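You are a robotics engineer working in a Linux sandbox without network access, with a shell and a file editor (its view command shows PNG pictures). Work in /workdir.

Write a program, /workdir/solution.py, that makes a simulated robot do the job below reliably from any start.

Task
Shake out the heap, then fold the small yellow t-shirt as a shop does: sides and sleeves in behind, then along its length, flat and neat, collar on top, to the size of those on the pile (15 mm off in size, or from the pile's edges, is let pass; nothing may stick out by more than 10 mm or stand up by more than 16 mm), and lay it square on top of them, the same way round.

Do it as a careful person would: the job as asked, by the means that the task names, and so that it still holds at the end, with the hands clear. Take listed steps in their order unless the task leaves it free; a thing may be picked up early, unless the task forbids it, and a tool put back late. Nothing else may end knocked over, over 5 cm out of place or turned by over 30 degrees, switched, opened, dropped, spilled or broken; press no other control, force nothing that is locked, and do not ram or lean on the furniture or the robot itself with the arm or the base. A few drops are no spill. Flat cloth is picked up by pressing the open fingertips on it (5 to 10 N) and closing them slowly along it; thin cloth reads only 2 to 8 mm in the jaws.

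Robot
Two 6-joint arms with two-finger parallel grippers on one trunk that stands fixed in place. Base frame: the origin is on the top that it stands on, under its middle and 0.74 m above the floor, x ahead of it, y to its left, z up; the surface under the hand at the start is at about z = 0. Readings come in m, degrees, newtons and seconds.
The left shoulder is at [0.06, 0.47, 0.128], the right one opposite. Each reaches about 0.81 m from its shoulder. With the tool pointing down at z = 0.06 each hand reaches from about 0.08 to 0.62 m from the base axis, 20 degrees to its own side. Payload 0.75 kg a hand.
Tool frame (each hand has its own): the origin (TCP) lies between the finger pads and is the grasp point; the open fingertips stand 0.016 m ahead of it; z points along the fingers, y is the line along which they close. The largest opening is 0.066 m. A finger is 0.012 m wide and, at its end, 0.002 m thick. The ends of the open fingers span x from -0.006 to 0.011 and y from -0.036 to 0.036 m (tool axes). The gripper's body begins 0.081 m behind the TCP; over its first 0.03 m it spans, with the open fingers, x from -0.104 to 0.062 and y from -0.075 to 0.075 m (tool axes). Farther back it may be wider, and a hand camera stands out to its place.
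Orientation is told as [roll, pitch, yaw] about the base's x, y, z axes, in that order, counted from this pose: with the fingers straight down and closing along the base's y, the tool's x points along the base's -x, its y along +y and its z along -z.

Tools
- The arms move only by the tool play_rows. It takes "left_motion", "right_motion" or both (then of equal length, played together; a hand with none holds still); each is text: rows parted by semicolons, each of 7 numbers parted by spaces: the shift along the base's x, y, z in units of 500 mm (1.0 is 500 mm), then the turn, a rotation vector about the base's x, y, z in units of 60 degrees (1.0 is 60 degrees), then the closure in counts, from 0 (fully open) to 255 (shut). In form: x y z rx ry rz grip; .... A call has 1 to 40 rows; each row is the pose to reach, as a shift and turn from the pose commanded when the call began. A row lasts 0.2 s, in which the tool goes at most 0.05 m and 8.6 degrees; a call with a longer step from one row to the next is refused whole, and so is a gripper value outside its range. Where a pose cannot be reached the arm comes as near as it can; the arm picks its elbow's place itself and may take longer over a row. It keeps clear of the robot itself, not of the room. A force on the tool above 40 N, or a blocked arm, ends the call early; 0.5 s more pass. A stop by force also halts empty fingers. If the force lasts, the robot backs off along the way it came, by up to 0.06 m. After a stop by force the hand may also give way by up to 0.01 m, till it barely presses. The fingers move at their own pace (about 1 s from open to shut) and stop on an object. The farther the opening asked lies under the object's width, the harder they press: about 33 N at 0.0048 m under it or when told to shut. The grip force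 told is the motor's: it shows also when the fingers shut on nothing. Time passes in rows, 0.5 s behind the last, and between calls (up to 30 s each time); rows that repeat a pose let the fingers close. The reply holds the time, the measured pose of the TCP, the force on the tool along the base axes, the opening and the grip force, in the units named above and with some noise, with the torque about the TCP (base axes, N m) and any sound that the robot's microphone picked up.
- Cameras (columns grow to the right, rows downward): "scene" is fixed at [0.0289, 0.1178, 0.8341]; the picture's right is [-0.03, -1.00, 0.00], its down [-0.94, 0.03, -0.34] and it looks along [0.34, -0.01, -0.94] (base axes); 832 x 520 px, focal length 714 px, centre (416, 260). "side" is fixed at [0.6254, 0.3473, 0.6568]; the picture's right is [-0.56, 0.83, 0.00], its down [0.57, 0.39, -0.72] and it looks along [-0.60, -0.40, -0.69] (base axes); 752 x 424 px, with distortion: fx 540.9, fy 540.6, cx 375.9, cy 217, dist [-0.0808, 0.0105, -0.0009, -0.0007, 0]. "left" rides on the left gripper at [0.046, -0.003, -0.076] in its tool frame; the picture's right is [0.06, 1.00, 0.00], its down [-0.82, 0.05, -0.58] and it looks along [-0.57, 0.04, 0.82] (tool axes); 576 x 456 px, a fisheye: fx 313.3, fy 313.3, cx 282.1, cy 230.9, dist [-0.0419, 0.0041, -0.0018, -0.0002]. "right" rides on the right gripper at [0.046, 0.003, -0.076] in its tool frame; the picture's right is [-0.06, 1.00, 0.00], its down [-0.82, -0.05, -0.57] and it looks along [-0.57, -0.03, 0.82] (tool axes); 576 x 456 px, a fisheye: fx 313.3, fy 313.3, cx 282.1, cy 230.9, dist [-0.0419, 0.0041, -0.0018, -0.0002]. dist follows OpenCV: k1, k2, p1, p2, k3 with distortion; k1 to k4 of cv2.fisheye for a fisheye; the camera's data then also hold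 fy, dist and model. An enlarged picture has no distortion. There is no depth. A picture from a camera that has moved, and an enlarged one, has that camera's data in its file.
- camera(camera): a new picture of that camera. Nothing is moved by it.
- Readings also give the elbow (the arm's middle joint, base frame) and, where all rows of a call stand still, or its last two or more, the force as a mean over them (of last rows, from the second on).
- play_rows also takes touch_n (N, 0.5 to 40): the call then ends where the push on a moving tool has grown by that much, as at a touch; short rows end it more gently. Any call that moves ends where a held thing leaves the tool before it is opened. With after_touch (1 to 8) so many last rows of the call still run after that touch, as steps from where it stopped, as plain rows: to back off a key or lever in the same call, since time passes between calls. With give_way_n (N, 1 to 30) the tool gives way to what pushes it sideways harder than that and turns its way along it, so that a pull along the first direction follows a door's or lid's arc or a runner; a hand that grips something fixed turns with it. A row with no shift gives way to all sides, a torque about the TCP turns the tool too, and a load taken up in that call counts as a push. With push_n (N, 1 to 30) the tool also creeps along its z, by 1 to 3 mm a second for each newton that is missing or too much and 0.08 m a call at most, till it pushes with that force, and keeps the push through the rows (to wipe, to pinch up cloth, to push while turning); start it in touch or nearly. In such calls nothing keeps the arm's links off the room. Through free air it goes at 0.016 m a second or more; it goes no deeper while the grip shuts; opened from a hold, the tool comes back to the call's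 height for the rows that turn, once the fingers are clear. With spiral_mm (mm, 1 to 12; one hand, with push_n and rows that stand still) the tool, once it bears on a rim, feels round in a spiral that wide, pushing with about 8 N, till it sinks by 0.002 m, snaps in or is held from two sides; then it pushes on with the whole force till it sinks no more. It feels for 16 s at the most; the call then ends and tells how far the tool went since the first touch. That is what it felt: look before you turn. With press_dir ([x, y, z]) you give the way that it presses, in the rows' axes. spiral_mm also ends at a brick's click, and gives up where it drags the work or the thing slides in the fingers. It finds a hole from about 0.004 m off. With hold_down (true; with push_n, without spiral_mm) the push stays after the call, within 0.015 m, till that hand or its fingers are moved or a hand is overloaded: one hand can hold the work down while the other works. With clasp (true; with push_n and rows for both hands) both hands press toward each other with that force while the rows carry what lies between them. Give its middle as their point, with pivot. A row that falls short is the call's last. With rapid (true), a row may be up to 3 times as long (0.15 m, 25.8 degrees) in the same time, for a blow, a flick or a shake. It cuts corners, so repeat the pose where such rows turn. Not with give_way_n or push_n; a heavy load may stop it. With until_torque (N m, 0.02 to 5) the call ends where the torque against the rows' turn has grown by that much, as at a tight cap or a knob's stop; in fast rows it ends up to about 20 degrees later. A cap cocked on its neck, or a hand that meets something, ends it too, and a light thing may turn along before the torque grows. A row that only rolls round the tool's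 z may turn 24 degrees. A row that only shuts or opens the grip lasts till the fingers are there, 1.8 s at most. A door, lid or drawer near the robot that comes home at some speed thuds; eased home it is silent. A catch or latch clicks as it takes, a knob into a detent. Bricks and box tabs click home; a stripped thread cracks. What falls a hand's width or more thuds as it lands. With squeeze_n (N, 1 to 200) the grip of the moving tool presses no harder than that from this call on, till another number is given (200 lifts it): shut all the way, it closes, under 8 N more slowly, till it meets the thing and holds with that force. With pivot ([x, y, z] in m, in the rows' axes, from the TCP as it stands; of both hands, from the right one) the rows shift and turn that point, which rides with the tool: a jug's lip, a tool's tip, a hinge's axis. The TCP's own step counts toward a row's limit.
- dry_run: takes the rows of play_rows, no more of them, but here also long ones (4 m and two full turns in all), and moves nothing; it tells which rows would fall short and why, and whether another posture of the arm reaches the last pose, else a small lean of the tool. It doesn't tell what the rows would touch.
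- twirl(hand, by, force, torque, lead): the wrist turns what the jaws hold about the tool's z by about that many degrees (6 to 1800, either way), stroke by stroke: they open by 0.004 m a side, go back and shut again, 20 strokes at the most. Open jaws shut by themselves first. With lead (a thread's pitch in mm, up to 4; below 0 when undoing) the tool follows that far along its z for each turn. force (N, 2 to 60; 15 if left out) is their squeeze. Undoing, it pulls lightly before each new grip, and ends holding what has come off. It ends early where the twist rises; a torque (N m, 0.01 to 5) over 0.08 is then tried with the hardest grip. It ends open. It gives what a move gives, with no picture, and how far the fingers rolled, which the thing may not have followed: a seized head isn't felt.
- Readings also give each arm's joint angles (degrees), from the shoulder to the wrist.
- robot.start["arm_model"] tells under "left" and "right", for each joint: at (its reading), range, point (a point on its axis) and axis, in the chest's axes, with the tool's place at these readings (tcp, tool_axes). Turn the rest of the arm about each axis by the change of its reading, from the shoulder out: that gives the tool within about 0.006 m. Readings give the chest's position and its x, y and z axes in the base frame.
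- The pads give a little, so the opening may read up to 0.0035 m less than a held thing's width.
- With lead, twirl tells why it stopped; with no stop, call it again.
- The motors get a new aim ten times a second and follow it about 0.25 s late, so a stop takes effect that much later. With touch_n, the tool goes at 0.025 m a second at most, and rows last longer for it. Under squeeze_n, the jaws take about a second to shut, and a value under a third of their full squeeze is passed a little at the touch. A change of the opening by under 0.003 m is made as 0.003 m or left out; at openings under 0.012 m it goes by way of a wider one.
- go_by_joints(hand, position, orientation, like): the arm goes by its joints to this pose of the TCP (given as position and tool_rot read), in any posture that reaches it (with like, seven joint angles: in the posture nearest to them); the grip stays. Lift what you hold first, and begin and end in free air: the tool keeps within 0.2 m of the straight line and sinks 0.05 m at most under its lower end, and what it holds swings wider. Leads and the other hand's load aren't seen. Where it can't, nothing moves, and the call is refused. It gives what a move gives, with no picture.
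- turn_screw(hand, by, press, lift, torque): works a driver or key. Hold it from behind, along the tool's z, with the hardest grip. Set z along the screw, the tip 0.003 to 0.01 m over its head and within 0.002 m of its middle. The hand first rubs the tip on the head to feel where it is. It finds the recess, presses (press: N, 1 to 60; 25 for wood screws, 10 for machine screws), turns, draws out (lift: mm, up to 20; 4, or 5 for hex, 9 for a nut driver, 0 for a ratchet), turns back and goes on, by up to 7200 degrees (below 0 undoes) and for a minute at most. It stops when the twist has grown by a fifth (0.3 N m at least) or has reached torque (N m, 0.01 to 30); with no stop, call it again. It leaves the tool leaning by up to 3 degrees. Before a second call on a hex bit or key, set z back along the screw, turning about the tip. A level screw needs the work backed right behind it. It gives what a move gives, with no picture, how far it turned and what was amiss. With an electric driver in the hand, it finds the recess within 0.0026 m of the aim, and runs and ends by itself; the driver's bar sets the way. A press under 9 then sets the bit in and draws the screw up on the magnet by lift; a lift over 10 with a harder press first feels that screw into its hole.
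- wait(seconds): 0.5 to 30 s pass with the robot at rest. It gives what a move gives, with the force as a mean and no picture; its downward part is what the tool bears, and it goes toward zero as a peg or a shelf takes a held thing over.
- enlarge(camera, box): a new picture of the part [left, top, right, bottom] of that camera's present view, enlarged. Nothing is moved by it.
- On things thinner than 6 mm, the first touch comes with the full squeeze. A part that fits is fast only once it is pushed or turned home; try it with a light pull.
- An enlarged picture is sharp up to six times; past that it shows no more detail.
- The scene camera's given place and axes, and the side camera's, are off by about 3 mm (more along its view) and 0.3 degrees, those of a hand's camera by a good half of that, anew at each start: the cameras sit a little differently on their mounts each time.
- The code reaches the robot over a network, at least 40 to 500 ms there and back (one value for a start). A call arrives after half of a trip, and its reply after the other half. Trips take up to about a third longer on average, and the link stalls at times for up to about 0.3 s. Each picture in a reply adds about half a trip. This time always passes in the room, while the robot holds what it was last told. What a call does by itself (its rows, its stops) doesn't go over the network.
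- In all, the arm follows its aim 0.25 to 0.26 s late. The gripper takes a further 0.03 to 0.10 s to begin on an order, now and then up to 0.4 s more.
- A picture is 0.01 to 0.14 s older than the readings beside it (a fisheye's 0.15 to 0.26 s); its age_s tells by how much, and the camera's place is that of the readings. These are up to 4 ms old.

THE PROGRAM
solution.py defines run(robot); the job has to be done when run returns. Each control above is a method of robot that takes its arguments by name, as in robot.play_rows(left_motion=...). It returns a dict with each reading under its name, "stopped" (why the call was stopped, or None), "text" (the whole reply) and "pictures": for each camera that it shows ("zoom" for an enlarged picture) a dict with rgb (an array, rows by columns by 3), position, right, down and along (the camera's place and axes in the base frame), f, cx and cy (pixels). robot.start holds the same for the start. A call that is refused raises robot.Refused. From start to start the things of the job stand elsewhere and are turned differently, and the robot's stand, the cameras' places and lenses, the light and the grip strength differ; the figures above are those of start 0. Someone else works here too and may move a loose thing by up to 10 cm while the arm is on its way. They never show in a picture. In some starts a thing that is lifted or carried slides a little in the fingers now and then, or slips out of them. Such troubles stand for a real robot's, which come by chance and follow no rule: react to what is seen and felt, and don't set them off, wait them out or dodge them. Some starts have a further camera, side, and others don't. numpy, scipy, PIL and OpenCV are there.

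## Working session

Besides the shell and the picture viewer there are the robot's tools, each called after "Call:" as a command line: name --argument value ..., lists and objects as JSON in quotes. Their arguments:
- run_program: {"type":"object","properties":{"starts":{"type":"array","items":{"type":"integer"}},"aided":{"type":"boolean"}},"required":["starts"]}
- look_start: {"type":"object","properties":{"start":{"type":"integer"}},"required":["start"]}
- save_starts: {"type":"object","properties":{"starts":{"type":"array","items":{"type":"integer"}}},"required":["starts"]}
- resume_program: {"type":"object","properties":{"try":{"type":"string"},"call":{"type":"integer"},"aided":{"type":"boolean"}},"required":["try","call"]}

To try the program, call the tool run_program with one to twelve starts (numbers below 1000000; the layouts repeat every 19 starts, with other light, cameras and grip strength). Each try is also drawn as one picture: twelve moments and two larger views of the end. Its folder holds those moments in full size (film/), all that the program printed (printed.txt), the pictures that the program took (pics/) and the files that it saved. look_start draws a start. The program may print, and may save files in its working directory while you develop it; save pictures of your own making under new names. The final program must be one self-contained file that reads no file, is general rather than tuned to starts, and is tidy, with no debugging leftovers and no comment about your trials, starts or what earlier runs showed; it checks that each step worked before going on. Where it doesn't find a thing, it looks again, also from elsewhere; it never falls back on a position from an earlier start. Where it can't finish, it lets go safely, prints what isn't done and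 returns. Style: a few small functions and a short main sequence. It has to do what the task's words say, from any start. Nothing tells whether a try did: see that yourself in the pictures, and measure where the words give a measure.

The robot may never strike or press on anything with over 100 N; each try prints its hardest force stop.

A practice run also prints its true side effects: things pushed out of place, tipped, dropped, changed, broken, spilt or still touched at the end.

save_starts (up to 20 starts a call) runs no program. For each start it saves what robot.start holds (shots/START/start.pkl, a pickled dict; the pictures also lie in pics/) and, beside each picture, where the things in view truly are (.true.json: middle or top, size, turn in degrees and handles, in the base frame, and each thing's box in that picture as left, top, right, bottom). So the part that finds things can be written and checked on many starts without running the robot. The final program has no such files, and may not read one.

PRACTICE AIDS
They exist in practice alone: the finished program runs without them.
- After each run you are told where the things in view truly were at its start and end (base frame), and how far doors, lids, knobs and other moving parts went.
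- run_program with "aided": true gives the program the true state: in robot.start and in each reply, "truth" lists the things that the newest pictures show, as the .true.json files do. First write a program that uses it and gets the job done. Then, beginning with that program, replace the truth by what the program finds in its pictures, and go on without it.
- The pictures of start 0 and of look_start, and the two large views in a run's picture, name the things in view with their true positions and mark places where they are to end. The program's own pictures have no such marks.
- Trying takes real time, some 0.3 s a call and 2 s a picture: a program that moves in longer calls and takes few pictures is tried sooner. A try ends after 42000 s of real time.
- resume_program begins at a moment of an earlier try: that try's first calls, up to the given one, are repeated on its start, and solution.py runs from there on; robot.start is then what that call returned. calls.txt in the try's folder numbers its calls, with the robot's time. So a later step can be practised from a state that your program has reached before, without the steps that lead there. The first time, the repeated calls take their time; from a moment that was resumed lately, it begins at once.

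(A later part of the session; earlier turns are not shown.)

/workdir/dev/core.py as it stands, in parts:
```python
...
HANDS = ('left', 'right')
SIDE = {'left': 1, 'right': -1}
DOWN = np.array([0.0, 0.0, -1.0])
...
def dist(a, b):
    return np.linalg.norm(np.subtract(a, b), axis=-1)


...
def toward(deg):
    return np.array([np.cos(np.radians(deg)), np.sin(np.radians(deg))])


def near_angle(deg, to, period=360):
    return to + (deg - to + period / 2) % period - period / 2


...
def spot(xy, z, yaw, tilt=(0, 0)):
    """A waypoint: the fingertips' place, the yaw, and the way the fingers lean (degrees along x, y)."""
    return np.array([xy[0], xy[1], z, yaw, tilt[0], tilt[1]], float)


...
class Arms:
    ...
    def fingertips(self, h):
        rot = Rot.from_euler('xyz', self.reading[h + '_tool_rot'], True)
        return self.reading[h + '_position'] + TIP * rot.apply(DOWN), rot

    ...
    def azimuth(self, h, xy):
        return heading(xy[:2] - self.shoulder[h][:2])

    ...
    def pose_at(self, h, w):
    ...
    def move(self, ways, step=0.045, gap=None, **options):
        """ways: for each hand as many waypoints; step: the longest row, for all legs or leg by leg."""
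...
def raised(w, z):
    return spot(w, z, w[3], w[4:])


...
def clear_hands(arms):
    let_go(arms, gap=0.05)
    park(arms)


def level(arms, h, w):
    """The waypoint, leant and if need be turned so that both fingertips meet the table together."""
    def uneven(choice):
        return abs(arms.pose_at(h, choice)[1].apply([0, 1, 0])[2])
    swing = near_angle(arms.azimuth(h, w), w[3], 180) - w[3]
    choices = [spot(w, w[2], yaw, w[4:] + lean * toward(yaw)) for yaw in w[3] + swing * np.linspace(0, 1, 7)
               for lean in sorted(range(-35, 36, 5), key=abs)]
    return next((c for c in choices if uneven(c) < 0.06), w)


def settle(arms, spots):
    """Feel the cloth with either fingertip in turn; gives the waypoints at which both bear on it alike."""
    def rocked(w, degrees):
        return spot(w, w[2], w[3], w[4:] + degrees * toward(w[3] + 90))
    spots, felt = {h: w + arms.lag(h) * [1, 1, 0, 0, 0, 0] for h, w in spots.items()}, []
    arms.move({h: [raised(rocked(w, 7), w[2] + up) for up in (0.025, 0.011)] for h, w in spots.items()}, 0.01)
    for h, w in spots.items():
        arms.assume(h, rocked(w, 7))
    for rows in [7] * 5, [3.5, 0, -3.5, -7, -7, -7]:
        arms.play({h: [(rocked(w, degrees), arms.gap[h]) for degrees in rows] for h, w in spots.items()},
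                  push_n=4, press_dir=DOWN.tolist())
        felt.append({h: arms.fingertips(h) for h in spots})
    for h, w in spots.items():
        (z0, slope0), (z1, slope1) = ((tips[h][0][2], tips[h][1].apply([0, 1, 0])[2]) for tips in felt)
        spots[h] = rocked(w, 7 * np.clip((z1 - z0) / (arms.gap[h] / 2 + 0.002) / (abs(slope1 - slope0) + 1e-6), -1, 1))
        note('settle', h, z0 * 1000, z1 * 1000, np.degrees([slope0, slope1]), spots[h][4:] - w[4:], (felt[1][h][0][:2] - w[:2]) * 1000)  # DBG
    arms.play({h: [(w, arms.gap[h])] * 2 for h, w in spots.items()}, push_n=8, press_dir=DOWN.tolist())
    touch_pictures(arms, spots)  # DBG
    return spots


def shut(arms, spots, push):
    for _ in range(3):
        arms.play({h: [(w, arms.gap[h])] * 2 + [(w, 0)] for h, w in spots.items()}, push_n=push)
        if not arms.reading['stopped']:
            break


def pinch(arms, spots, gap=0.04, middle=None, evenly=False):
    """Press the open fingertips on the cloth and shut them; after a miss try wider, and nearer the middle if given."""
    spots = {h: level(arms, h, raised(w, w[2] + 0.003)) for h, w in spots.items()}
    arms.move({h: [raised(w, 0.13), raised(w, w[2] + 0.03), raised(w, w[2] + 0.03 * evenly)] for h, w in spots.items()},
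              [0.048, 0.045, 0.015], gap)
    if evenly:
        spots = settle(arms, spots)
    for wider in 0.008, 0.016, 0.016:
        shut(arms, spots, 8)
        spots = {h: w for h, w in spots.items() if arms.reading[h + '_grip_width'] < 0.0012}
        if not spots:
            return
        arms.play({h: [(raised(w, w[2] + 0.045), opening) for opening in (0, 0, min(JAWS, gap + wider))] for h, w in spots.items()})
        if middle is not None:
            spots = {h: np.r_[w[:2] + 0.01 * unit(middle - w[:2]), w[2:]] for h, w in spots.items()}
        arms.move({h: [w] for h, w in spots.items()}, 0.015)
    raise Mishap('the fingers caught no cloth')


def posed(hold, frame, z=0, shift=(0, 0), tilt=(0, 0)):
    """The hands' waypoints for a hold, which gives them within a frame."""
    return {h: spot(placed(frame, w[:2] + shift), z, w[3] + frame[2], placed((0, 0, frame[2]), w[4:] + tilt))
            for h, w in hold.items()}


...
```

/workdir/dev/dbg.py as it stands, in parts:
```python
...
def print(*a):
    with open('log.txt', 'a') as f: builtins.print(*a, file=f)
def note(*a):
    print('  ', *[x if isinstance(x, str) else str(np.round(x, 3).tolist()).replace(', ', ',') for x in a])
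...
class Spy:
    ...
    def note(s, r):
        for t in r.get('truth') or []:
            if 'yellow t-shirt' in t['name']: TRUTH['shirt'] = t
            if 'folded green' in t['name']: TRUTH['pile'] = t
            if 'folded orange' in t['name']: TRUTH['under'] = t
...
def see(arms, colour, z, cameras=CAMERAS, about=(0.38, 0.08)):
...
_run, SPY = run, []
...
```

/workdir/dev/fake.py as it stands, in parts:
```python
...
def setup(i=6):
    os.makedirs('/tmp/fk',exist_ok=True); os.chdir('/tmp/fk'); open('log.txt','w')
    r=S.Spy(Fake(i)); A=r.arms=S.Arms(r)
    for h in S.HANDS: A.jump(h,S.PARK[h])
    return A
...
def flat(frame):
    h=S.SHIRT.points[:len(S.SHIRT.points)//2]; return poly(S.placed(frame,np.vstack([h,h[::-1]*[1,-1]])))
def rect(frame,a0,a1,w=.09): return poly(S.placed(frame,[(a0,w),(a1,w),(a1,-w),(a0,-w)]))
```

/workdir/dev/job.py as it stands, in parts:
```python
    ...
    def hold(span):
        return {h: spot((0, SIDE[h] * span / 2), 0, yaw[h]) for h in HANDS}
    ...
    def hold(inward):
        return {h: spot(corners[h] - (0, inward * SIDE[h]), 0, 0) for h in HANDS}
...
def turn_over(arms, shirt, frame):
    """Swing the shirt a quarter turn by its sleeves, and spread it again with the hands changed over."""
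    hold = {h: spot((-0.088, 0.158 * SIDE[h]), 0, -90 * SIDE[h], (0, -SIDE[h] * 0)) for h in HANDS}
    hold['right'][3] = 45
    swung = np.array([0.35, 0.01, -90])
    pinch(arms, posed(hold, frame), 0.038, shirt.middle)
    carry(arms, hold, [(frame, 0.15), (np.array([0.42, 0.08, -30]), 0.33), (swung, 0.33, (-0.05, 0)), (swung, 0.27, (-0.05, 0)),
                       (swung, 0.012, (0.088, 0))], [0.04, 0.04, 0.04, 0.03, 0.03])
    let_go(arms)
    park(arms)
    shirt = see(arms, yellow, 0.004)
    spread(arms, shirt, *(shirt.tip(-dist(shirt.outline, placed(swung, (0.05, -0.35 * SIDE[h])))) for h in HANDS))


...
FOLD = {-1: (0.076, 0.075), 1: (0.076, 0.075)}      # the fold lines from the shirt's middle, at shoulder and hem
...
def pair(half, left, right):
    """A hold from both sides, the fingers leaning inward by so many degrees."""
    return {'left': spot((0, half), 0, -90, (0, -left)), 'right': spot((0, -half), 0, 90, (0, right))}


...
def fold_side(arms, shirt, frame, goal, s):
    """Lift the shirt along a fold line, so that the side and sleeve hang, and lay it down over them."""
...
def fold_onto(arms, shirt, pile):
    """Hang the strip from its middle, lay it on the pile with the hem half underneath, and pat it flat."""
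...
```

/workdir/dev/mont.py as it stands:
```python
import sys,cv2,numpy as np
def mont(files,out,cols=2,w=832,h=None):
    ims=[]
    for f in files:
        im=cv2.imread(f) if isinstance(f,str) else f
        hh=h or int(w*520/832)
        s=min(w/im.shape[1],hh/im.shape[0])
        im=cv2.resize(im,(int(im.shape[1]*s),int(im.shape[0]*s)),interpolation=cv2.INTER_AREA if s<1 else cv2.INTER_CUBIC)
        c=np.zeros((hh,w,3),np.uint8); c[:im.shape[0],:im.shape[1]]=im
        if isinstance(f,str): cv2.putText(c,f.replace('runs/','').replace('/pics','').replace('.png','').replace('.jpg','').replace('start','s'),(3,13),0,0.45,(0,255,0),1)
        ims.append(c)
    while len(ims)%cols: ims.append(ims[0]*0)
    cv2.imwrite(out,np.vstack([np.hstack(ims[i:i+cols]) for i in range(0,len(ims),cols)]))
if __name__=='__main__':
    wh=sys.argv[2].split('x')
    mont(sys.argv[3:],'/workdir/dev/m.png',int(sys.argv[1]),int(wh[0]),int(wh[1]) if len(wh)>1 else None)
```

```bash
cd /workdir; python3 - <<'EOF'
j=open('dev/job.py').read()
j=j.replace("""0, -90 * SIDE[h], (0, -SIDE[h] * 0)) for h in HANDS}
    hold['right'][3] = 45
""","""0, -45 * SIDE[h]) for h in HANDS}
""")
open('dev/job.py','w').write(j)
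EOF
cat > dev/v8.py <<'EOF'

STARTS = [3829, 3887, 3909, 3929, 3950, 3952, 3987, 1900, 1983, 2106, 3863, 2084]
V = STARTS.index(START) if START in STARTS else 0
LIMIT, CAP, ALL_FACES, FORCE = 0, 245, False, False
U, LT, RT = (0.019, 34, 47)
GAP = [0.044, 0.056][V % 2]
VARIANT = [GAP]
def return_pile(*a): raise TimeoutError
EOF
cat dev/core.py dev/job.py dev/dbg.py dev/v8.py > solution.py; cat dev/fake.py; cd dev; cat > k6.py <<'EOF'
from fake import *
A=setup(2); S.SPY.append(A.robot); S.touch_pictures=lambda *a:0
pa=A.play
def play(rows,**k):
    if len(rows)==2:
      for (a,_),(b,_) in list(zip(*rows.values()))[::-8][::-1]:
        o=[]
        for h,w in zip(rows,(a,b)):
            p,r=A.pose_at(h,w); z=r.apply(S.DOWN); o+=[h[0],np.round(w[:4],2).tolist(),round(np.degrees(np.arccos(-z[2]))),round(1000*S.dist(p+S.TIP*z,w[:3]))]
        builtins.print(*o)
    pa(rows,**k)
A.play=play
S.see=lambda *a,**k:rect(np.array([.35,.08,0]),-.2,.2,.07)
S.turn_over(A,flat(S.FLAT),S.FLAT)
A.play=pa
S.fold_side(A,flat(S.FLAT),S.FLAT,np.array([.515,-.004,0]),-1)
g=np.array([.515,-.004,0]);S.fold_side(A,flat(g),g,g,1)
st=np.array([.32,-.004,0]);p=np.array([.315,.19,3])
S.fold_onto(A,rect(st,-.195,.195,.075),p)
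print(''.join(l for l in open('log.txt') if '!!' in l or 'settle ' in l[:12]), A.reading['time_s'])
EOF
python3 k6.py
```

```text
"""Kinematic stand-in: checks row limits; prints lean, roll and hand gaps."""
import sys,pickle,os,builtins
sys.path.insert(0,'/workdir')
import numpy as np
from scipy.spatial.transform import Rotation as Rot
import solution as S
class Fake:
    class Refused(Exception): pass
    def __init__(s,i):
        s.start=pickle.load(open(f'/workdir/shots/{i}/start.pkl','rb')); s.st={k:v for k,v in s.start.items() if k!='pictures'}; s.st['text']=''
    def get(s,h): return np.array(s.st[h+'_position']),Rot.from_euler('xyz',s.st[h+'_tool_rot'],degrees=True)
    def put(s,h,p,r): s.st[h+'_position']=list(p); s.st[h+'_tool_rot']=list(r.as_euler('xyz',degrees=True))
    def go_by_joints(s,hand,position,orientation,**k):
        s.put(hand,position,Rot.from_euler('xyz',orientation,degrees=True)); return dict(s.st)
    def wait(s,seconds): return dict(s.st)
    def play_rows(s,rapid=False,**k):
        notes={}
        for h in S.HANDS:
            if h+'_motion' not in k: continue
            p0,r0=pp,pr=s.get(h); rows=k[h+'_motion'].split(';'); assert len(rows)<=40
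            sh=np.array([.06,.47*S.SIDE[h],.128])
            for row in rows:
                v=np.array(row.split(),float); p=p0+v[:3]*.5; r=Rot.from_rotvec(v[3:6]*60,degrees=True)*r0
                m=3 if rapid else 1
                assert np.linalg.norm(p-pp)<=.05*m and np.degrees((r*pr.inv()).magnitude())<=8.6*m and 0<=v[6]<=255
                body=p+r.apply([[x,y,.081] for x in(.104,-.062) for y in(-.075,.075)])
                if body[:,2].min()<0.0: notes[h+' body z']=round(body[:,2].min(),3)
                if np.linalg.norm(p-sh)>.76: notes[h+' far']=round(np.linalg.norm(p-sh),3)
                z=r.apply([0,0,-1]); yaw=(S.tilted(S.unit(z[:2])*np.degrees(np.arccos(min(1,-z[2])))).inv()*r).as_rotvec(degrees=True)[2]
                rel=S.near_angle(yaw-S.heading(p-sh),0)
                wr=p+r.apply([0,0,.2])-sh
                if np.hypot(*wr[:2])<.165: notes[h+' wrist']=round(np.hypot(*wr[:2]),3)
                if abs(rel)>135: notes[h+' roll']=round(rel)
                pp,pr=p,r
            s.put(h,p,r); s.st[h+'_grip_width']=max(.003,.066*(1-v[6]/255))
        s.st['time_s']+=.2*len(rows)+.7
        return dict(s.st,text=str(notes) if notes else '')
    def enlarge(s,camera,box): return {'pictures':{'zoom':s.start['pictures'][camera]}}
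    def camera(s,camera): return {'pictures':{camera:s.start['pictures'][camera]}}
def setup(i=6):
    os.makedirs('/tmp/fk',exist_ok=True); os.chdir('/tmp/fk'); open('log.txt','w')
    r=S.Spy(Fake(i)); A=r.arms=S.Arms(r)
    for h in S.HANDS: A.jump(h,S.PARK[h])
    return A
def poly(pts):
    import cv2
    m=np.zeros(S.GRID.shape[:2],'u1'); cv2.fillPoly(m,[S.to_map(pts).astype('i4')],1); return S.Patch(m>0)
def flat(frame):
    h=S.SHIRT.points[:len(S.SHIRT.points)//2]; return poly(S.placed(frame,np.vstack([h,h[::-1]*[1,-1]])))
def rect(frame,a0,a1,w=.09): return poly(S.placed(frame,[(a0,w),(a1,w),(a1,-w),(a0,-w)]))/workdir/dev/k6.py:9: RuntimeWarning: invalid value encountered in arccos
  p,r=A.pose_at(h,w); z=r.apply(S.DOWN); o+=[h[0],np.round(w[:4],2).tolist(),round(np.degrees(np.arccos(-z[2]))),round(1000*S.dist(p+S.TIP*z,w[:3]))]
Traceback (most recent call last):
  File "/workdir/dev/k6.py", line 14, in <module>
    S.turn_over(A,flat(S.FLAT),S.FLAT)
    ~~~~~~~~~~~^^^^^^^^^^^^^^^^^^^^^^^
  File "/workdir/solution.py", line 530, in turn_over
    pinch(arms, posed(hold, frame), 0.038, shirt.middle)
    ~~~~~^^^^^^^^^^^^^^^^^^^^^^^^^^^^^^^^^^^^^^^^^^^^^^^
  File "/workdir/solution.py", line 232, in pinch
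    arms.move({h: [raised(w, 0.13), raised(w, w[2] + 0.03), raised(w, w[2] + 0.03 * evenly)] for h, w in spots.items()},
    ~~~~~~~~~^^^^^^^^^^^^^^^^^^^^^^^^^^^^^^^^^^^^^^^^^^^^^^^^^^^^^^^^^^^^^^^^^^^^^^^^^^^^^^^^^^^^^^^^^^^^^^^^^^^^^^^^^^^
  File "/workdir/solution.py", line 155, in move
    self.play({h: [(w, self.gap[h] if gap is None else gap) for w in rows[h][1:]] for h in ways}, **options)
    ~~~~~~~~~^^^^^^^^^^^^^^^^^^^^^^^^^^^^^^^^^^^^^^^^^^^^^^^^^^^^^^^^^^^^^^^^^^^^^^^^^^^^^^^^^^^^^^^^^^^^^^^
  File "/workdir/dev/k6.py", line 9, in play
    p,r=A.pose_at(h,w); z=r.apply(S.DOWN); o+=[h[0],np.round(w[:4],2).tolist(),round(np.degrees(np.arccos(-z[2]))),round(1000*S.dist(p+S.TIP*z,w[:3]))]
                                                                               ~~~~~^^^^^^^^^^^^^^^^^^^^^^^^^^^^^^
ValueError: cannot convert float NaN to integer
```

```bash
cd /workdir/dev; sed -i 's/np.arccos(-z\[2\])/np.arccos(min(1,-z[2]))/' k6.py; python3 k6.py
```

```text
l [0.38, 0.28, 0.15, -32.14] 0 0 r [0.36, -0.17, 0.15, 46.43] 0 0
l [0.43, 0.2, 0.0, -45.0] 0 0 r [0.43, -0.11, 0.0, 45.0] 0 0
l [0.43, 0.2, 0.0, -45.0] 0 0 r [0.43, -0.11, 0.0, 45.0] 0 0
l [0.42, 0.24, 0.25, -62.14] 0 0 r [0.33, -0.06, 0.25, 27.86] 6 0
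l [0.47, 0.2, 0.33, -108.33] 19 0 r [0.22, 0.08, 0.33, -18.33] 35 0
l [0.51, 0.12, 0.22, -135.0] 18 0 r [0.19, 0.12, 0.22, -45.0] 26 0
l [0.51, 0.01, 0.01, -135.0] 18 0 r [0.19, 0.01, 0.01, -45.0] 0 0
l [0.51, 0.01, 0.01, -135.0] 18 0 r [0.19, 0.01, 0.01, -45.0] 0 0
l [0.51, 0.01, 0.09, -135.0] 22 0 r [0.19, 0.01, 0.09, -45.0] 0 0
l [0.44, 0.15, 0.15, -93.91] 0 0 r [0.19, -0.08, 0.15, -16.09] 0 0
l [0.36, 0.31, 0.18, -46.96] 0 0 r [0.2, -0.19, 0.18, 16.96] 0 0
l [0.28, 0.47, 0.2, 0.0] 0 0 r [0.2, -0.3, 0.2, 50.0] 0 0
l [0.26, 0.39, 0.19, -0.0] 0 0 r [0.26, -0.24, 0.19, 75.02] 6 0
l [0.22, 0.23, 0.16, -0.0] 0 0 r [0.39, -0.12, 0.16, 125.06] 19 0
l [0.17, 0.06, 0.14, -0.0] 0 0 r [0.51, -0.01, 0.14, 175.1] 33 0
l [0.16, 0.02, 0.0, -0.0] 0 0 r [0.54, 0.02, 0.0, 187.61] 38 0
l [0.16, 0.02, 0.0, -0.0] 0 0 r [0.54, 0.02, 0.0, 187.61] 38 0
l [0.16, 0.04, 0.02, -5.0] 0 0 r [0.53, 0.01, 0.02, 181.77] 33 0
l [0.19, 0.17, 0.2, -45.0] 0 0 r [0.46, -0.09, 0.2, 135.0] 10 0
l [0.2, 0.18, 0.23, -50.0] 0 0 r [0.44, -0.1, 0.23, 130.0] 10 0
l [0.3, 0.26, 0.44, -90.0] 16 0 r [0.3, -0.14, 0.44, 90.0] 29 0
l [0.3, 0.26, 0.44, -90.0] 16 0 r [0.3, -0.14, 0.44, 90.0] 29 0
l [0.27, 0.26, 0.43, -90.0] 14 0 r [0.27, -0.14, 0.43, 90.0] 24 0
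l [0.17, 0.26, 0.31, -90.0] 0 0 r [0.17, -0.14, 0.31, 90.0] 0 0
l [0.36, 0.26, 0.16, -90.0] 0 0 r [0.36, -0.14, 0.16, 90.0] 0 0
l [0.54, 0.26, 0.01, -90.0] 0 0 r [0.54, -0.14, 0.01, 90.0] 1 0
l [0.54, 0.26, 0.01, -90.0] 0 0 r [0.54, -0.14, 0.01, 90.0] 1 0
l [0.44, 0.34, 0.16, -55.38] 0 0 r [0.41, -0.2, 0.16, 74.62] 0 0
l [0.28, 0.47, 0.2, 0.0] 0 0 r [0.2, -0.3, 0.2, 50.0] 0 0
#10 24.8s/0 pinch | l [161,21,3] e[0,0,0] F[0,1,0] w40.1 | r [540,21,3] e[0,0,0] F[-1,-2,0] w40.1 !! {'right roll': 141}
#11 26.1s/0 pinch/shut | l [161,21,3] e[0,0,0] F[0,1,0] w3.0 | r [540,21,3] e[0,0,0] F[-1,-2,0] w3.0 !! {'right roll': 141}
#12 28.6s/0  | l [191,174,200] e[0,0,0] F[0,1,0] w3.0 | r [459,-93,200] e[0,0,0] F[-1,-2,0] w3.0 !! {'right roll': 136}
   settle right 14.0 14.001 [6.973,-0.796] [0.0,0.002] [0.004,0.001]
   settle left 13.999 13.999 [6.983,-6.982] [-0.0,-0.0] [-0.0,0.0]
   settle left 14.002 14.017 [3.868,-7.327] [0.0,0.026] [-0.004,-0.003]
   settle right 13.999 13.999 [6.983,-6.982] [-0.0,-0.0] [-0.0,0.0]
   settle left 14.003 14.003 [6.58,-6.579] [-0.0,0.0] [0.003,-0.001]
   settle right 13.999 13.999 [6.224,-6.225] [-0.0,0.0] [0.003,0.003]
#57 113.5s/1 fold_onto | l [431,213,265] e[0,0,11] F[0,1,0] w3.0 | r [433,181,265] e[0,0,11] F[-1,-2,0] w3.0 !! {'right far': np.float64(0.768)}
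 144.7
```

```bash
cd /workdir; python3 - <<'EOF'
c=open('dev/core.py').read()
old=c[c.index("def level(arms"):c.index("    spots, felt =")]
new='''def rocked(w, degrees):
    return spot(w, w[2], w[3], w[4:] + degrees * toward(w[3] + 90))


def level(arms, h, w, play):
    """The waypoint, leant and if need be turned so that the fingertips are level and can rock by so many degrees."""
    def uneven(choice):
        return abs(sum(arms.pose_at(h, rocked(choice, degrees))[1].apply([0, 1, 0])[2] for degrees in (play, -play)))
    swing = near_angle(arms.azimuth(h, w), w[3], 180) - w[3]
    choices = [spot(w, w[2], yaw, w[4:] + lean * toward(yaw)) for yaw in w[3] + swing * np.linspace(0, 1, 7)
               for lean in sorted(range(-35, 36, 5), key=abs)]
    return next((c for c in choices if uneven(c) < (0.04 if play else 0.12)), w)


def settle(arms, spots):
    """Feel the cloth with either fingertip in turn; gives the waypoints at which both bear on it alike."""
'''
c=c.replace(old,new).replace("level(arms, h, raised(w, w[2] + 0.003))","level(arms, h, raised(w, w[2] + 0.003), 7 * evenly)").replace("[7] * 5, [3.5","[7] * 7, [3.5")
open('dev/core.py','w').write(c)
EOF
cat dev/core.py dev/job.py dev/dbg.py dev/v8.py > solution.py; cd dev; python3 k6.py | tail -9; grep -A1 "fold_side/pinch |" /tmp/fk/log.txt | cut -c1-150; cd ..
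cat > dev/v7.py <<'EOF'

LIMIT, CAP, ALL_FACES, FORCE, VARIANT = 0, 230, False, False, [0]
def fold_shirt(arms):
    shirt = see(arms, yellow, 0.004)
    for hold, gap in ((posed(pair(0.019, 34, 47), np.array([0.22, -0.03, 0])), 0.056), ({'right': spot((0.49, -0.04), 0, 0), 'left': spot((0.15, -0.03), 0, 0)}, 0.036),
                      ({'left': spot((0.51, 0.07), 0, 0), 'right': spot((0.15, 0.07), 0, 0)}, 0.036)):
        spots = {h: level(arms, h, raised(w, w[2] + 0.003), 7) for h, w in hold.items()}; note('spots', *spots.values())
        arms.move({h: [raised(w, 0.13), raised(w, w[2] + 0.03), raised(w, w[2] + 0.03)] for h, w in spots.items()}, [0.048, 0.045, 0.015], gap)
        settle(arms, spots)
        for h in HANDS: note('LEVEL', h, 1000 * (arms.fingertips(h)[0] - raised(spots[h], 0)[:3]))
        shut(arms, {h: arms.spot[h] for h in HANDS}, 8)
        for h in HANDS: note('SHUT', h, 1000 * (arms.fingertips(h)[0] - raised(spots[h], 0)[:3]))
        clear_hands(arms)
    raise TimeoutError
EOF
cat dev/core.py dev/job.py dev/dbg.py dev/v7.py > solution.py
```

```text
#12 28.6s/0  | l [191,174,200] e[0,0,0] F[0,1,0] w3.0 | r [459,-93,200] e[0,0,0] F[-1,-2,0] w3.0 !! {'right roll': 136}
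   settle right 13.998 13.997 [6.903,-5.457] [0.0,-0.001] [0.003,-0.004]
   settle left 13.999 13.999 [6.983,-6.982] [-0.0,-0.0] [-0.0,0.0]
   settle left 14.001 14.026 [6.282,-7.319] [0.0,0.037] [-0.0,0.002]
   settle right 13.999 13.999 [6.983,-6.982] [-0.0,-0.0] [-0.0,0.0]
   settle left 14.003 14.003 [6.58,-6.579] [-0.0,0.0] [0.003,-0.001]
   settle right 13.999 13.999 [6.224,-6.225] [-0.0,0.0] [0.003,0.003]
#57 113.7s/1 fold_onto | l [431,213,265] e[0,0,11] F[0,1,0] w3.0 | r [433,181,265] e[0,0,11] F[-1,-2,0] w3.0 !! {'right far': np.float64(0.768)}
 144.89999999999998
#20 47.0s/1 fold_side/pinch | l [150,-30,33] e[0,0,0] F[0,1,0] w36.0 | r [472,-31,33] e[0,0,0] F[-1,-2,0] w36.0 
#21 48.3s/1 pinch/settle | l [150,-30,14] e[0,0,0] F[0,1,0] w36.0 | r [472,-31,14] e[0,0,0] F[-1,-2,0] w36.0 
--
#34 71.8s/1 fold_side/pinch | l [472,72,33] e[0,0,0] F[0,1,0] w36.0 | r [150,71,33] e[0,0,0] F[-1,-2,0] w36.0 
#35 73.1s/1 pinch/settle | l [472,72,14] e[0,0,0] F[0,1,0] w36.0 | r [150,71,14] e[0,0,0] F[-1,-2,0] w36.0 
```

Call:
run_program --starts '[3929,3950,3829]' --aided true

```text
start 3929: the program ran to its end; ended at 83 s after 45 calls; force stops 0; side effects: none; picture: runs/023_start3929/film.png
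truly, at the start (base frame, m): small yellow t-shirt middle [0.338, 0.114, 0.023], its own corners (two of the hem, then the upper outer ends) [[0.414, 0.165, 0.002], [0.327, 0.194, 0.014], [0.255, 0.176, 0.01], [0.407, 0.032, 0.001]], the middle of its top edge [0.227, 0.106, 0.013], 24% lying open; lens fluid bottle middle [0.345, -0.217, 0.037], turned -90.0 degrees; white dropper nozzle middle [0.275, -0.217, 0.014], turned 90.0 degrees; folded green t-shirt middle [0.385, 0.462, 0.03], turned -105.0 degrees; blue dropper cap middle [0.21, -0.217, 0.01], turned 90.0 degrees; folded orange t-shirt middle [0.389, 0.466, 0.01], turned -107.0 degrees; green tray middle [0.515, -0.31, 0.011], turned -90.0 degrees; red cloth middle [0.301, -0.399, 0.017], its own corners [[0.217, -0.335, 0.01], [0.269, -0.381, 0.001], [0.283, -0.527, 0.001], [0.404, -0.385, 0.001]], 29% lying open
truly, at the end (base frame, m): small yellow t-shirt middle [0.338, 0.114, 0.023], its own corners (two of the hem, then the upper outer ends) [[0.414, 0.165, 0.002], [0.327, 0.194, 0.014], [0.255, 0.176, 0.01], [0.407, 0.032, 0.001]], the middle of its top edge [0.227, 0.106, 0.013], 24% lying open; folded green t-shirt middle [0.385, 0.462, 0.03], turned -105.0 degrees; blue dropper cap middle [0.21, -0.217, 0.01], turned 90.0 degrees; folded orange t-shirt middle [0.389, 0.466, 0.01], turned -107.0 degrees; white dropper nozzle middle [0.275, -0.217, 0.014], turned 90.0 degrees; red cloth middle [0.301, -0.399, 0.017], its own corners [[0.217, -0.335, 0.01], [0.269, -0.381, 0.001], [0.283, -0.527, 0.001], [0.404, -0.385, 0.001]], 29% lying open; lens fluid bottle middle [0.345, -0.217, 0.037], turned -90.0 degrees; green tray middle [0.515, -0.31, 0.011], turned -90.0 degrees; nylon glide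 ring middle [0.12, -0.645, 0.006], turned 90.0 degrees

start 3950: the program ran to its end; ended at 23 s after 20 calls; force stops 0; side effects: none; picture: runs/023_start3950/film.png
truly, at the start (base frame, m): small yellow t-shirt middle [0.326, 0.099, 0.025], its own corners (two of the hem, then the upper outer ends) [[0.35, 0.119, 0.001], [0.359, 0.199, 0.002], [0.384, 0.156, 0.005], [0.29, 0.05, 0.008]], the middle of its top edge [0.43, 0.129, 0.002], 25% lying open; folded green t-shirt middle [0.347, 0.374, 0.03], turned -67.0 degrees; folded orange t-shirt middle [0.349, 0.385, 0.01], turned -70.0 degrees; lens fluid bottle middle [0.345, -0.217, 0.037], turned -90.0 degrees; white dropper nozzle middle [0.275, -0.217, 0.014], turned 90.0 degrees; blue dropper cap middle [0.21, -0.217, 0.01], turned 90.0 degrees; green tray middle [0.515, -0.31, 0.011], turned -90.0 degrees; red cloth middle [0.301, -0.399, 0.017], its own corners [[0.217, -0.335, 0.01], [0.269, -0.381, 0.001], [0.283, -0.527, 0.001], [0.404, -0.385, 0.001]], 29% lying open
truly, at the end (base frame, m): small yellow t-shirt middle [0.326, 0.099, 0.025], its own corners (two of the hem, then the upper outer ends) [[0.35, 0.119, 0.001], [0.359, 0.199, 0.002], [0.384, 0.156, 0.005], [0.29, 0.05, 0.008]], the middle of its top edge [0.43, 0.129, 0.002], 25% lying open; blue dropper cap middle [0.21, -0.217, 0.01], turned 90.0 degrees; white dropper nozzle middle [0.275, -0.217, 0.014], turned 90.0 degrees; red cloth middle [0.301, -0.399, 0.017], its own corners [[0.217, -0.335, 0.01], [0.269, -0.381, 0.001], [0.283, -0.527, 0.001], [0.404, -0.385, 0.001]], 29% lying open; lens fluid bottle middle [0.345, -0.217, 0.037], turned -90.0 degrees; folded green t-shirt middle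 [0.347, 0.374, 0.03], turned -67.0 degrees; folded orange t-shirt middle [0.349, 0.385, 0.01], turned -70.0 degrees; green tray middle [0.515, -0.31, 0.011], turned -90.0 degrees

start 3829: the program ran to its end; ended at 27 s after 20 calls; force stops 0; side effects: none; picture: runs/023_start3829/film.png
truly, at the start (base frame, m): small yellow t-shirt middle [0.345, 0.106, 0.023], its own corners (two of the hem, then the upper outer ends) [[0.421, 0.056, 0.002], [0.414, 0.148, 0.015], [0.369, 0.206, 0.01], [0.296, 0.01, 0.001]], the middle of its top edge [0.294, 0.205, 0.013], 24% lying open; lens fluid bottle middle [0.345, -0.217, 0.037], turned -90.0 degrees; white dropper nozzle middle [0.275, -0.217, 0.014], turned 90.0 degrees; blue dropper cap middle [0.21, -0.217, 0.01], turned 90.0 degrees; folded green t-shirt middle [0.396, 0.43, 0.03], turned -60.0 degrees; folded orange t-shirt middle [0.397, 0.437, 0.01], turned -62.0 degrees; green tray middle [0.515, -0.31, 0.011], turned -90.0 degrees; red cloth middle [0.301, -0.399, 0.017], its own corners [[0.217, -0.335, 0.01], [0.269, -0.381, 0.001], [0.283, -0.527, 0.001], [0.404, -0.385, 0.001]], 29% lying open
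truly, at the end (base frame, m): small yellow t-shirt middle [0.345, 0.106, 0.023], its own corners (two of the hem, then the upper outer ends) [[0.421, 0.056, 0.002], [0.414, 0.148, 0.014], [0.369, 0.206, 0.01], [0.296, 0.01, 0.001]], the middle of its top edge [0.294, 0.205, 0.013], 24% lying open; blue dropper cap middle [0.21, -0.217, 0.01], turned 90.0 degrees; white dropper nozzle middle [0.275, -0.217, 0.014], turned 90.0 degrees; red cloth middle [0.301, -0.399, 0.017], its own corners [[0.217, -0.335, 0.01], [0.269, -0.381, 0.001], [0.283, -0.527, 0.001], [0.404, -0.385, 0.001]], 29% lying open; lens fluid bottle middle [0.345, -0.217, 0.037], turned -90.0 degrees; green tray middle [0.515, -0.31, 0.011], turned -90.0 degrees; folded green t-shirt middle [0.396, 0.43, 0.03], turned -60.0 degrees; nylon glide ring middle [0.12, -0.645, 0.006], turned 90.0 degrees; folded orange t-shirt middle [0.397, 0.437, 0.01], turned -62.0 degrees
```

```bash
cd /workdir; grep -v "park\|let_go\|jump\|truth" runs/023_start3950/log.txt | cut -c1-200 | sed 's/fold_shirt\///'; for s in 3929 3829; do grep "settle \|LEVEL\|!!" runs/023_start$s/log.txt | grep -v "^#.*settle.*w[0-9.]*$" | cut -c1-250; done; python3 dev/mont.py 4 500x330 runs/023_start*/touch*_scene.jpg runs/023_start3950/touch*_left.jpg runs/023_start*/touch*_side.jpg runs/023_start3950/touch*_right.jpg
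```

```text
   VARIANT [0]
   top00 (call 5) scene
   spots [0.22,-0.011,0.003,-90.0,-0.0,-34.0] [0.22,-0.049,0.003,90.0,0.0,47.0]
#6 8.3s/7 fold_shirt | l [220,-11,33] e[0,3,-3] F[1,0,3] w56.1 | r [220,-49,33] e[1,-1,-1] F[1,1,2] w56.1
#7 9.4s/8 settle | l [220,-14,14] e[0,2,-2] F[0,2,6] w56.1 | r [219,-48,14] e[-3,-4,-2] F[-4,-7,7] w55.7
#8 11.4s/10 settle | l [220,-14,3] e[0,2,9] F[0,3,6] w56.1 | r [219,-48,3] e[-2,-4,9] F[-4,-7,7] w55.7
#9 13.2s/16 settle | l [220,-14,3] e[-1,4,9] F[-6,12,12] w55.2 | r [219,-48,3] e[3,-3,14] F[2,2,0] w55.4
   settle left 11.99 12.052 [6.312,-6.701] [0.064,0.0] [-1.42,3.618]
   settle right 12.388 16.526 [6.329,-5.265] [-4.771,0.0] [2.58,-3.497]
Not done: a move was refused: row 1 steps farther than a row can; nothing moved.
#14 22.4s/29  | l [110,180,100] e[1,3,-1] F[0,-1,2] w50.4
   truepile [0.347,0.374,23.0] under [0.006,0.009] BOX [[-0.163,-0.146],[-0.225,-0.327],[-0.028,-0.288],[-0.062,-0.156]] top 0.077
   top01 (call 15) scene
   final [0.31,0.115,33.69] [0.212,0.177] [-0.226,-0.324] [-0.024,-0.137] [0.347,0.374,23.0]
   profile [[0.0,0.0],[0.0,0.0],[0.0,-0.302]] neck [-0.019,-0.258] own [[-0.097,-0.236],[-0.057,-0.166],[-0.051,-0.215],[-0.179,-0.276]]
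   settle left 7.748 9.015 [5.995,-6.552] [1.35,0.0] [-1.129,2.775]
   settle right 10.648 11.57 [6.352,-5.865] [-1.009,0.0] [0.425,-1.247]
   LEVEL left [-0.017,-0.684,5.528]
   LEVEL right [0.379,-3.836,8.25]
   settle right 4.641 5.359 [5.623,-5.159] [0.0,1.335] [-2.488,-2.576]
   settle left 1.941 1.491 [7.578,-6.088] [-0.0,-0.66] [1.4,1.8]
   LEVEL left [0.545,0.788,-0.3]
   LEVEL right [0.986,-1.708,3.331]
   settle left 3.387 3.913 [6.442,-6.18] [0.0,0.836] [-1.523,1.48]
   settle right 3.366 4.244 [5.193,-7.677] [0.0,1.369] [1.117,-3.844]
   LEVEL left [-0.293,1.595,1.911]
   LEVEL right [0.8,-0.432,1.701]
   settle left 5.721 8.774 [6.297,-6.439] [3.204,0.0] [-3.36,0.195]
   settle right 13.151 14.794 [6.42,-5.438] [-1.852,0.0] [0.96,0.269][ WARN:0@0.012] global loadsave.cpp:275 findDecoder imread_('runs/023_start3950/touch*_left.jpg'): can't open/read file: check file path/integrity
Traceback (most recent call last):
  File "/workdir/dev/mont.py", line 16, in <module>
    mont(sys.argv[3:],'/workdir/dev/m.png',int(sys.argv[1]),int(wh[0]),int(wh[1]) if len(wh)>1 else None)
    ~~~~^^^^^^^^^^^^^^^^^^^^^^^^^^^^^^^^^^^^^^^^^^^^^^^^^^^^^^^^^^^^^^^^^^^^^^^^^^^^^^^^^^^^^^^^^^^^^^^^^
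  File "/workdir/dev/mont.py", line 7, in mont
    s=min(w/im.shape[1],hh/im.shape[0])
            ^^^^^^^^
AttributeError: 'NoneType' object has no attribute 'shape'
```

View /workdir/dev/m.png

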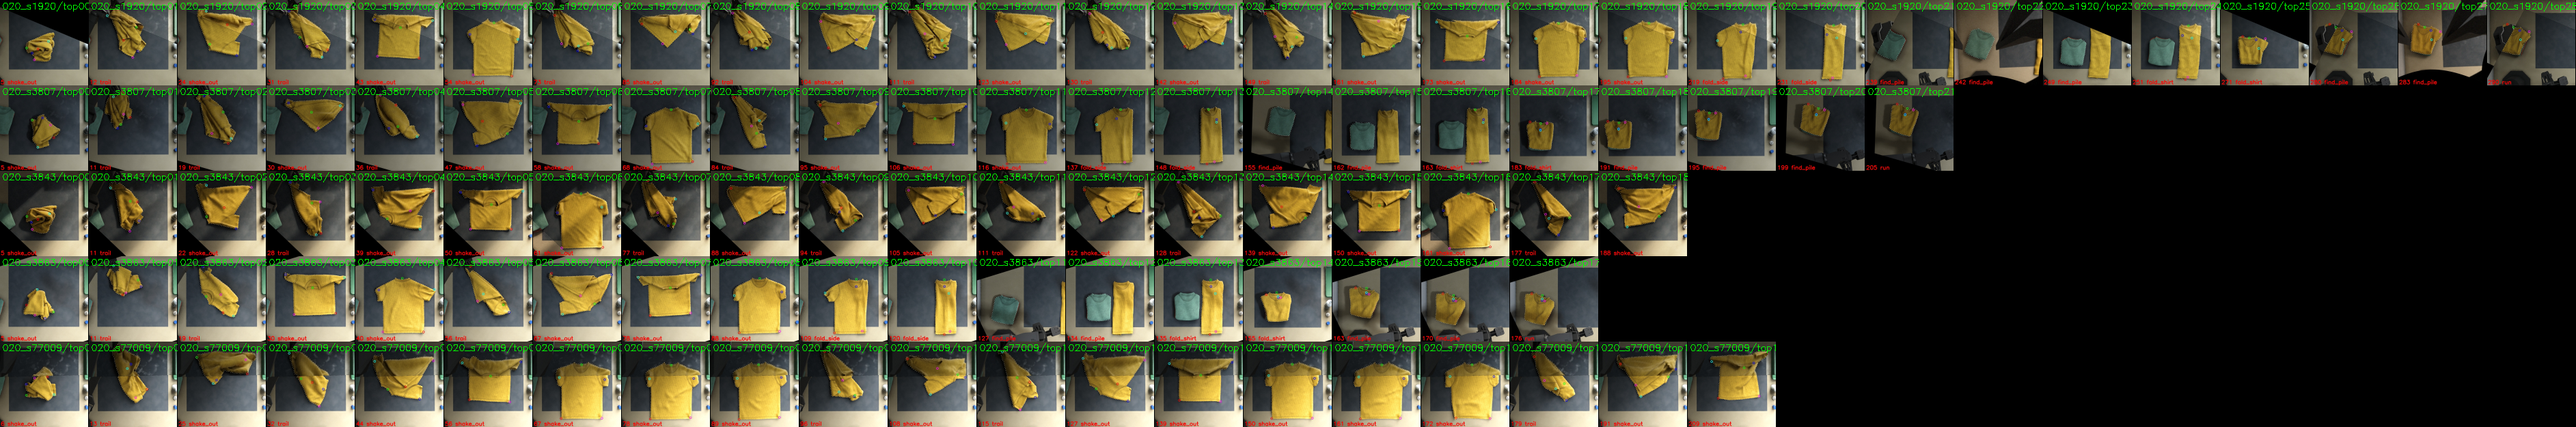

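```bash
cd /workdir; python3 - <<'EOF'
c=open('dev/core.py').read()
old=c[c.index("    for rows in [7] * 7"):c.index("        felt.append")]
new='''    for rows in [7] * 7, [3.5, 0, -3.5] + [-7] * 4:
        arms.move({h: [rocked(w, degrees) for degrees in rows] for h, w in spots.items()}, push_n=5, press_dir=DOWN.tolist())
'''
c=c.replace(old,new).replace("arms.play({h: [(w, arms.gap[h])] * 2 for h, w in spots.items()}, push_n=8, press_dir","arms.move({h: [w] * 3 for h, w in spots.items()}, push_n=8, press_dir")
open('dev/core.py','w').write(c)
EOF
grep -v "park\|let_go\|jump\|truth" runs/023_start3929/log.txt | cut -c1-170 | sed 's/fold_shirt\///' | head -28;  python3 dev/mont.py 4 500x400 runs/023_start3929/touch*.jpg
```

```text
   VARIANT [0]
   top00 (call 5) scene
   spots [0.22,-0.011,0.003,-90.0,-0.0,-34.0] [0.22,-0.049,0.003,90.0,0.0,47.0]
#6 10.6s/9 fold_shirt | l [220,-11,33] e[-1,2,-3] F[0,0,3] w55.9 | r [220,-49,33] e[0,0,-2] F[1,1,1] w55.9
#7 12.2s/10 settle | l [221,-13,14] e[0,2,-2] F[0,0,3] w55.9 | r [220,-49,14] e[-2,-4,-3] F[-5,-7,5] w55.9
#8 14.6s/12 settle | l [221,-13,3] e[0,2,5] F[1,-2,2] w55.9 | r [220,-49,3] e[-1,-4,8] F[-3,-8,6] w55.5
#9 16.7s/13 settle | l [221,-13,3] e[-1,3,6] F[-3,7,7] w55.5 | r [220,-49,3] e[0,-1,9] F[-2,-5,8] w56.2
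   settle left 7.748 9.015 [5.995,-6.552] [1.35,0.0] [-1.129,2.775]
   settle right 10.648 11.57 [6.352,-5.865] [-1.009,0.0] [0.425,-1.247]
#10 18.0s/14 settle | l [221,-13,3] e[-1,2,3] F[2,2,9] w56.2 | r [220,-49,3] e[0,-4,5] F[-6,-11,12] w55.5
   LEVEL left [-0.017,-0.684,5.528]
   LEVEL right [0.379,-3.836,8.25]
#17 23.9s/22 shut | l [221,-13,3] e[-1,2,2] F[1,-1,2] w0.0 | r [220,-49,3] e[6,-5,5] F[0,-2,4] w0.0
   SHUT left [0.204,-0.23,5.361]
   SHUT right [6.185,-4.754,8.129]
   spots [0.49,-0.04,0.003,0.0,15.0,0.0] [0.15,-0.03,0.003,0.0,0.0,0.0]
#22 37.0s/31 fold_shirt | l [150,-30,33] e[0,2,-3] F[1,0,4] w35.7 | r [490,-40,33] e[-3,0,-5] F[1,2,4] w36.5
#23 38.6s/32 settle | l [150,-32,14] e[0,4,-6] F[-1,8,0] w35.7 | r [493,-40,14] e[-6,0,-9] F[1,3,9] w37.2
#24 40.9s/34 settle | l [150,-32,3] e[1,1,-1] F[2,-4,12] w35.0 | r [493,-40,3] e[-6,-1,2] F[0,2,6] w36.9
#25 43.1s/35 settle | l [150,-32,3] e[1,2,-1] F[2,-4,9] w36.1 | r [493,-40,3] e[-2,-2,2] F[-7,-8,8] w35.3
   settle right 4.641 5.359 [5.623,-5.159] [0.0,1.335] [-2.488,-2.576]
   settle left 1.941 1.491 [7.578,-6.088] [-0.0,-0.66] [1.4,1.8]
#26 44.4s/36 settle | l [150,-32,3] e[1,3,-3] F[-2,8,4] w35.7 | r [493,-40,3] e[-2,-1,0] F[3,4,12] w37.2
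   LEVEL left [0.545,0.788,-0.3]
   LEVEL right [0.986,-1.708,3.331]
#27 46.7s/38 shut | l [150,-32,3] e[1,5,-4] F[-2,9,7] w0.0 | r [493,-40,3] e[0,-5,0] F[-8,-9,8] w0.0
   SHUT left [0.444,2.728,-0.8]
   SHUT right [3.052,-6.009,2.796]
```

View /workdir/dev/m.png

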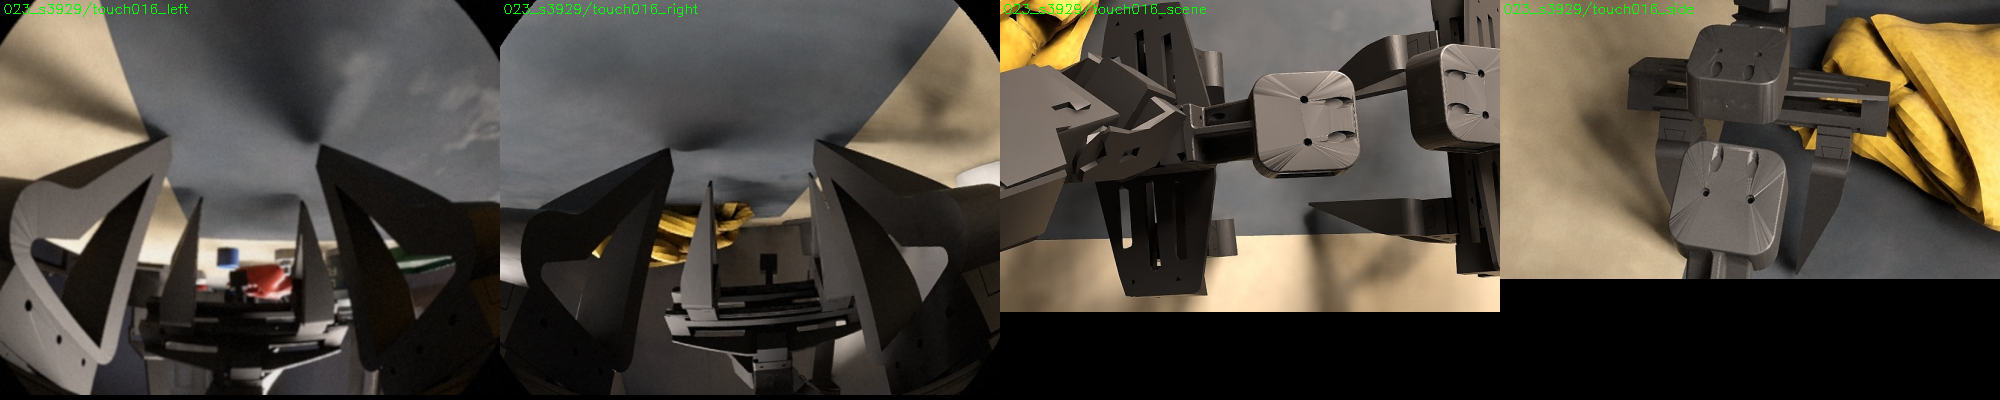

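```bash
cd /workdir; python3 - <<'EOF'
c=open('dev/core.py').read()
c=c.replace("    arms.move({h: [w] * 3 for h, w in spots.items()}, push_n=8, press_dir=DOWN.tolist())\n","")
c=c.replace("""        arms.play({h: [(w, arms.gap[h])] * 2 + [(w, 0)] for h, w in spots.items()}, push_n=push)
""","""        arms.play({h: [(v, arms.gap[h]) for v in ((arms.spot[h] + w) / 2, w, w, w, w)] + [(w, 0)] for h, w in spots.items()},
                  push_n=push, press_dir=DOWN.tolist())
""")
open('dev/core.py','w').write(c)
EOF
cat dev/core.py dev/job.py dev/dbg.py dev/v8.py > solution.py; cd dev; python3 k6.py | tail -3; cd ..; sed -n '/^def rocked/,/^def posed/p' dev/core.py
```

```text
   settle right 13.999 13.999 [6.224,-6.225] [-0.0,0.0] [0.003,0.003]
#54 114.6s/1 fold_onto | l [431,213,265] e[0,0,11] F[0,1,0] w3.0 | r [433,181,265] e[0,0,11] F[-1,-2,0] w3.0 !! {'right far': np.float64(0.768)}
 145.8
def rocked(w, degrees):
    return spot(w, w[2], w[3], w[4:] + degrees * toward(w[3] + 90))


def level(arms, h, w, play):
    """The waypoint, leant and if need be turned so that the fingertips are level and can rock by so many degrees."""
    def uneven(choice):
        return abs(sum(arms.pose_at(h, rocked(choice, degrees))[1].apply([0, 1, 0])[2] for degrees in (play, -play)))
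    swing = near_angle(arms.azimuth(h, w), w[3], 180) - w[3]
    choices = [spot(w, w[2], yaw, w[4:] + lean * toward(yaw)) for yaw in w[3] + swing * np.linspace(0, 1, 7)
               for lean in sorted(range(-35, 36, 5), key=abs)]
    return next((c for c in choices if uneven(c) < (0.04 if play else 0.12)), w)


def settle(arms, spots):
    """Feel the cloth with either fingertip in turn; gives the waypoints at which both bear on it alike."""
    spots, felt = {h: w + arms.lag(h) * [1, 1, 0, 0, 0, 0] for h, w in spots.items()}, []
    arms.move({h: [raised(rocked(w, 7), w[2] + up) for up in (0.025, 0.011)] for h, w in spots.items()}, 0.01)
    for h, w in spots.items():
        arms.assume(h, rocked(w, 7))
    for rows in [7] * 7, [3.5, 0, -3.5] + [-7] * 4:
        arms.move({h: [rocked(w, degrees) for degrees in rows] for h, w in spots.items()}, push_n=5, press_dir=DOWN.tolist())
        felt.append({h: arms.fingertips(h) for h in spots})
    for h, w in spots.items():
        (z0, slope0), (z1, slope1) = ((tips[h][0][2], tips[h][1].apply([0, 1, 0])[2]) for tips in felt)
        spots[h] = rocked(w, 7 * np.clip((z1 - z0) / (arms.gap[h] / 2 + 0.002) / (abs(slope1 - slope0) + 1e-6), -1, 1))
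        note('settle', h, z0 * 1000, z1 * 1000, np.degrees([slope0, slope1]), spots[h][4:] - w[4:], (felt[1][h][0][:2] - w[:2]) * 1000)  # DBG
    touch_pictures(arms, spots)  # DBG
    return spots


def shut(arms, spots, push):
    for _ in range(3):
        arms.play({h: [(v, arms.gap[h]) for v in ((arms.spot[h] + w) / 2, w, w, w, w)] + [(w, 0)] for h, w in spots.items()},
                  push_n=push, press_dir=DOWN.tolist())
        if not arms.reading['stopped']:
            break


def pinch(arms, spots, gap=0.04, middle=None, evenly=False):
    """Press the open fingertips on the cloth and shut them; after a miss try wider, and nearer the middle if given."""
    spots = {h: level(arms, h, raised(w, w[2] + 0.003), 7 * evenly) for h, w in spots.items()}
    arms.move({h: [raised(w, 0.13), raised(w, w[2] + 0.03), raised(w, w[2] + 0.03 * evenly)] for h, w in spots.items()},
              [0.048, 0.045, 0.015], gap)
    if evenly:
        spots = settle(arms, spots)
    for wider in 0.008, 0.016, 0.016:
        shut(arms, spots, 8)
        spots = {h: w for h, w in spots.items() if arms.reading[h + '_grip_width'] < 0.0012}
        if not spots:
            return
        arms.play({h: [(raised(w, w[2] + 0.045), opening) for opening in (0, 0, min(JAWS, gap + wider))] for h, w in spots.items()})
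        if middle is not None:
            spots = {h: np.r_[w[:2] + 0.01 * unit(middle - w[:2]), w[2:]] for h, w in spots.items()}
        arms.move({h: [w] for h, w in spots.items()}, 0.015)
    raise Mishap('the fingers caught no cloth')


def posed(hold, frame, z=0, shift=(0, 0), tilt=(0, 0)):
```

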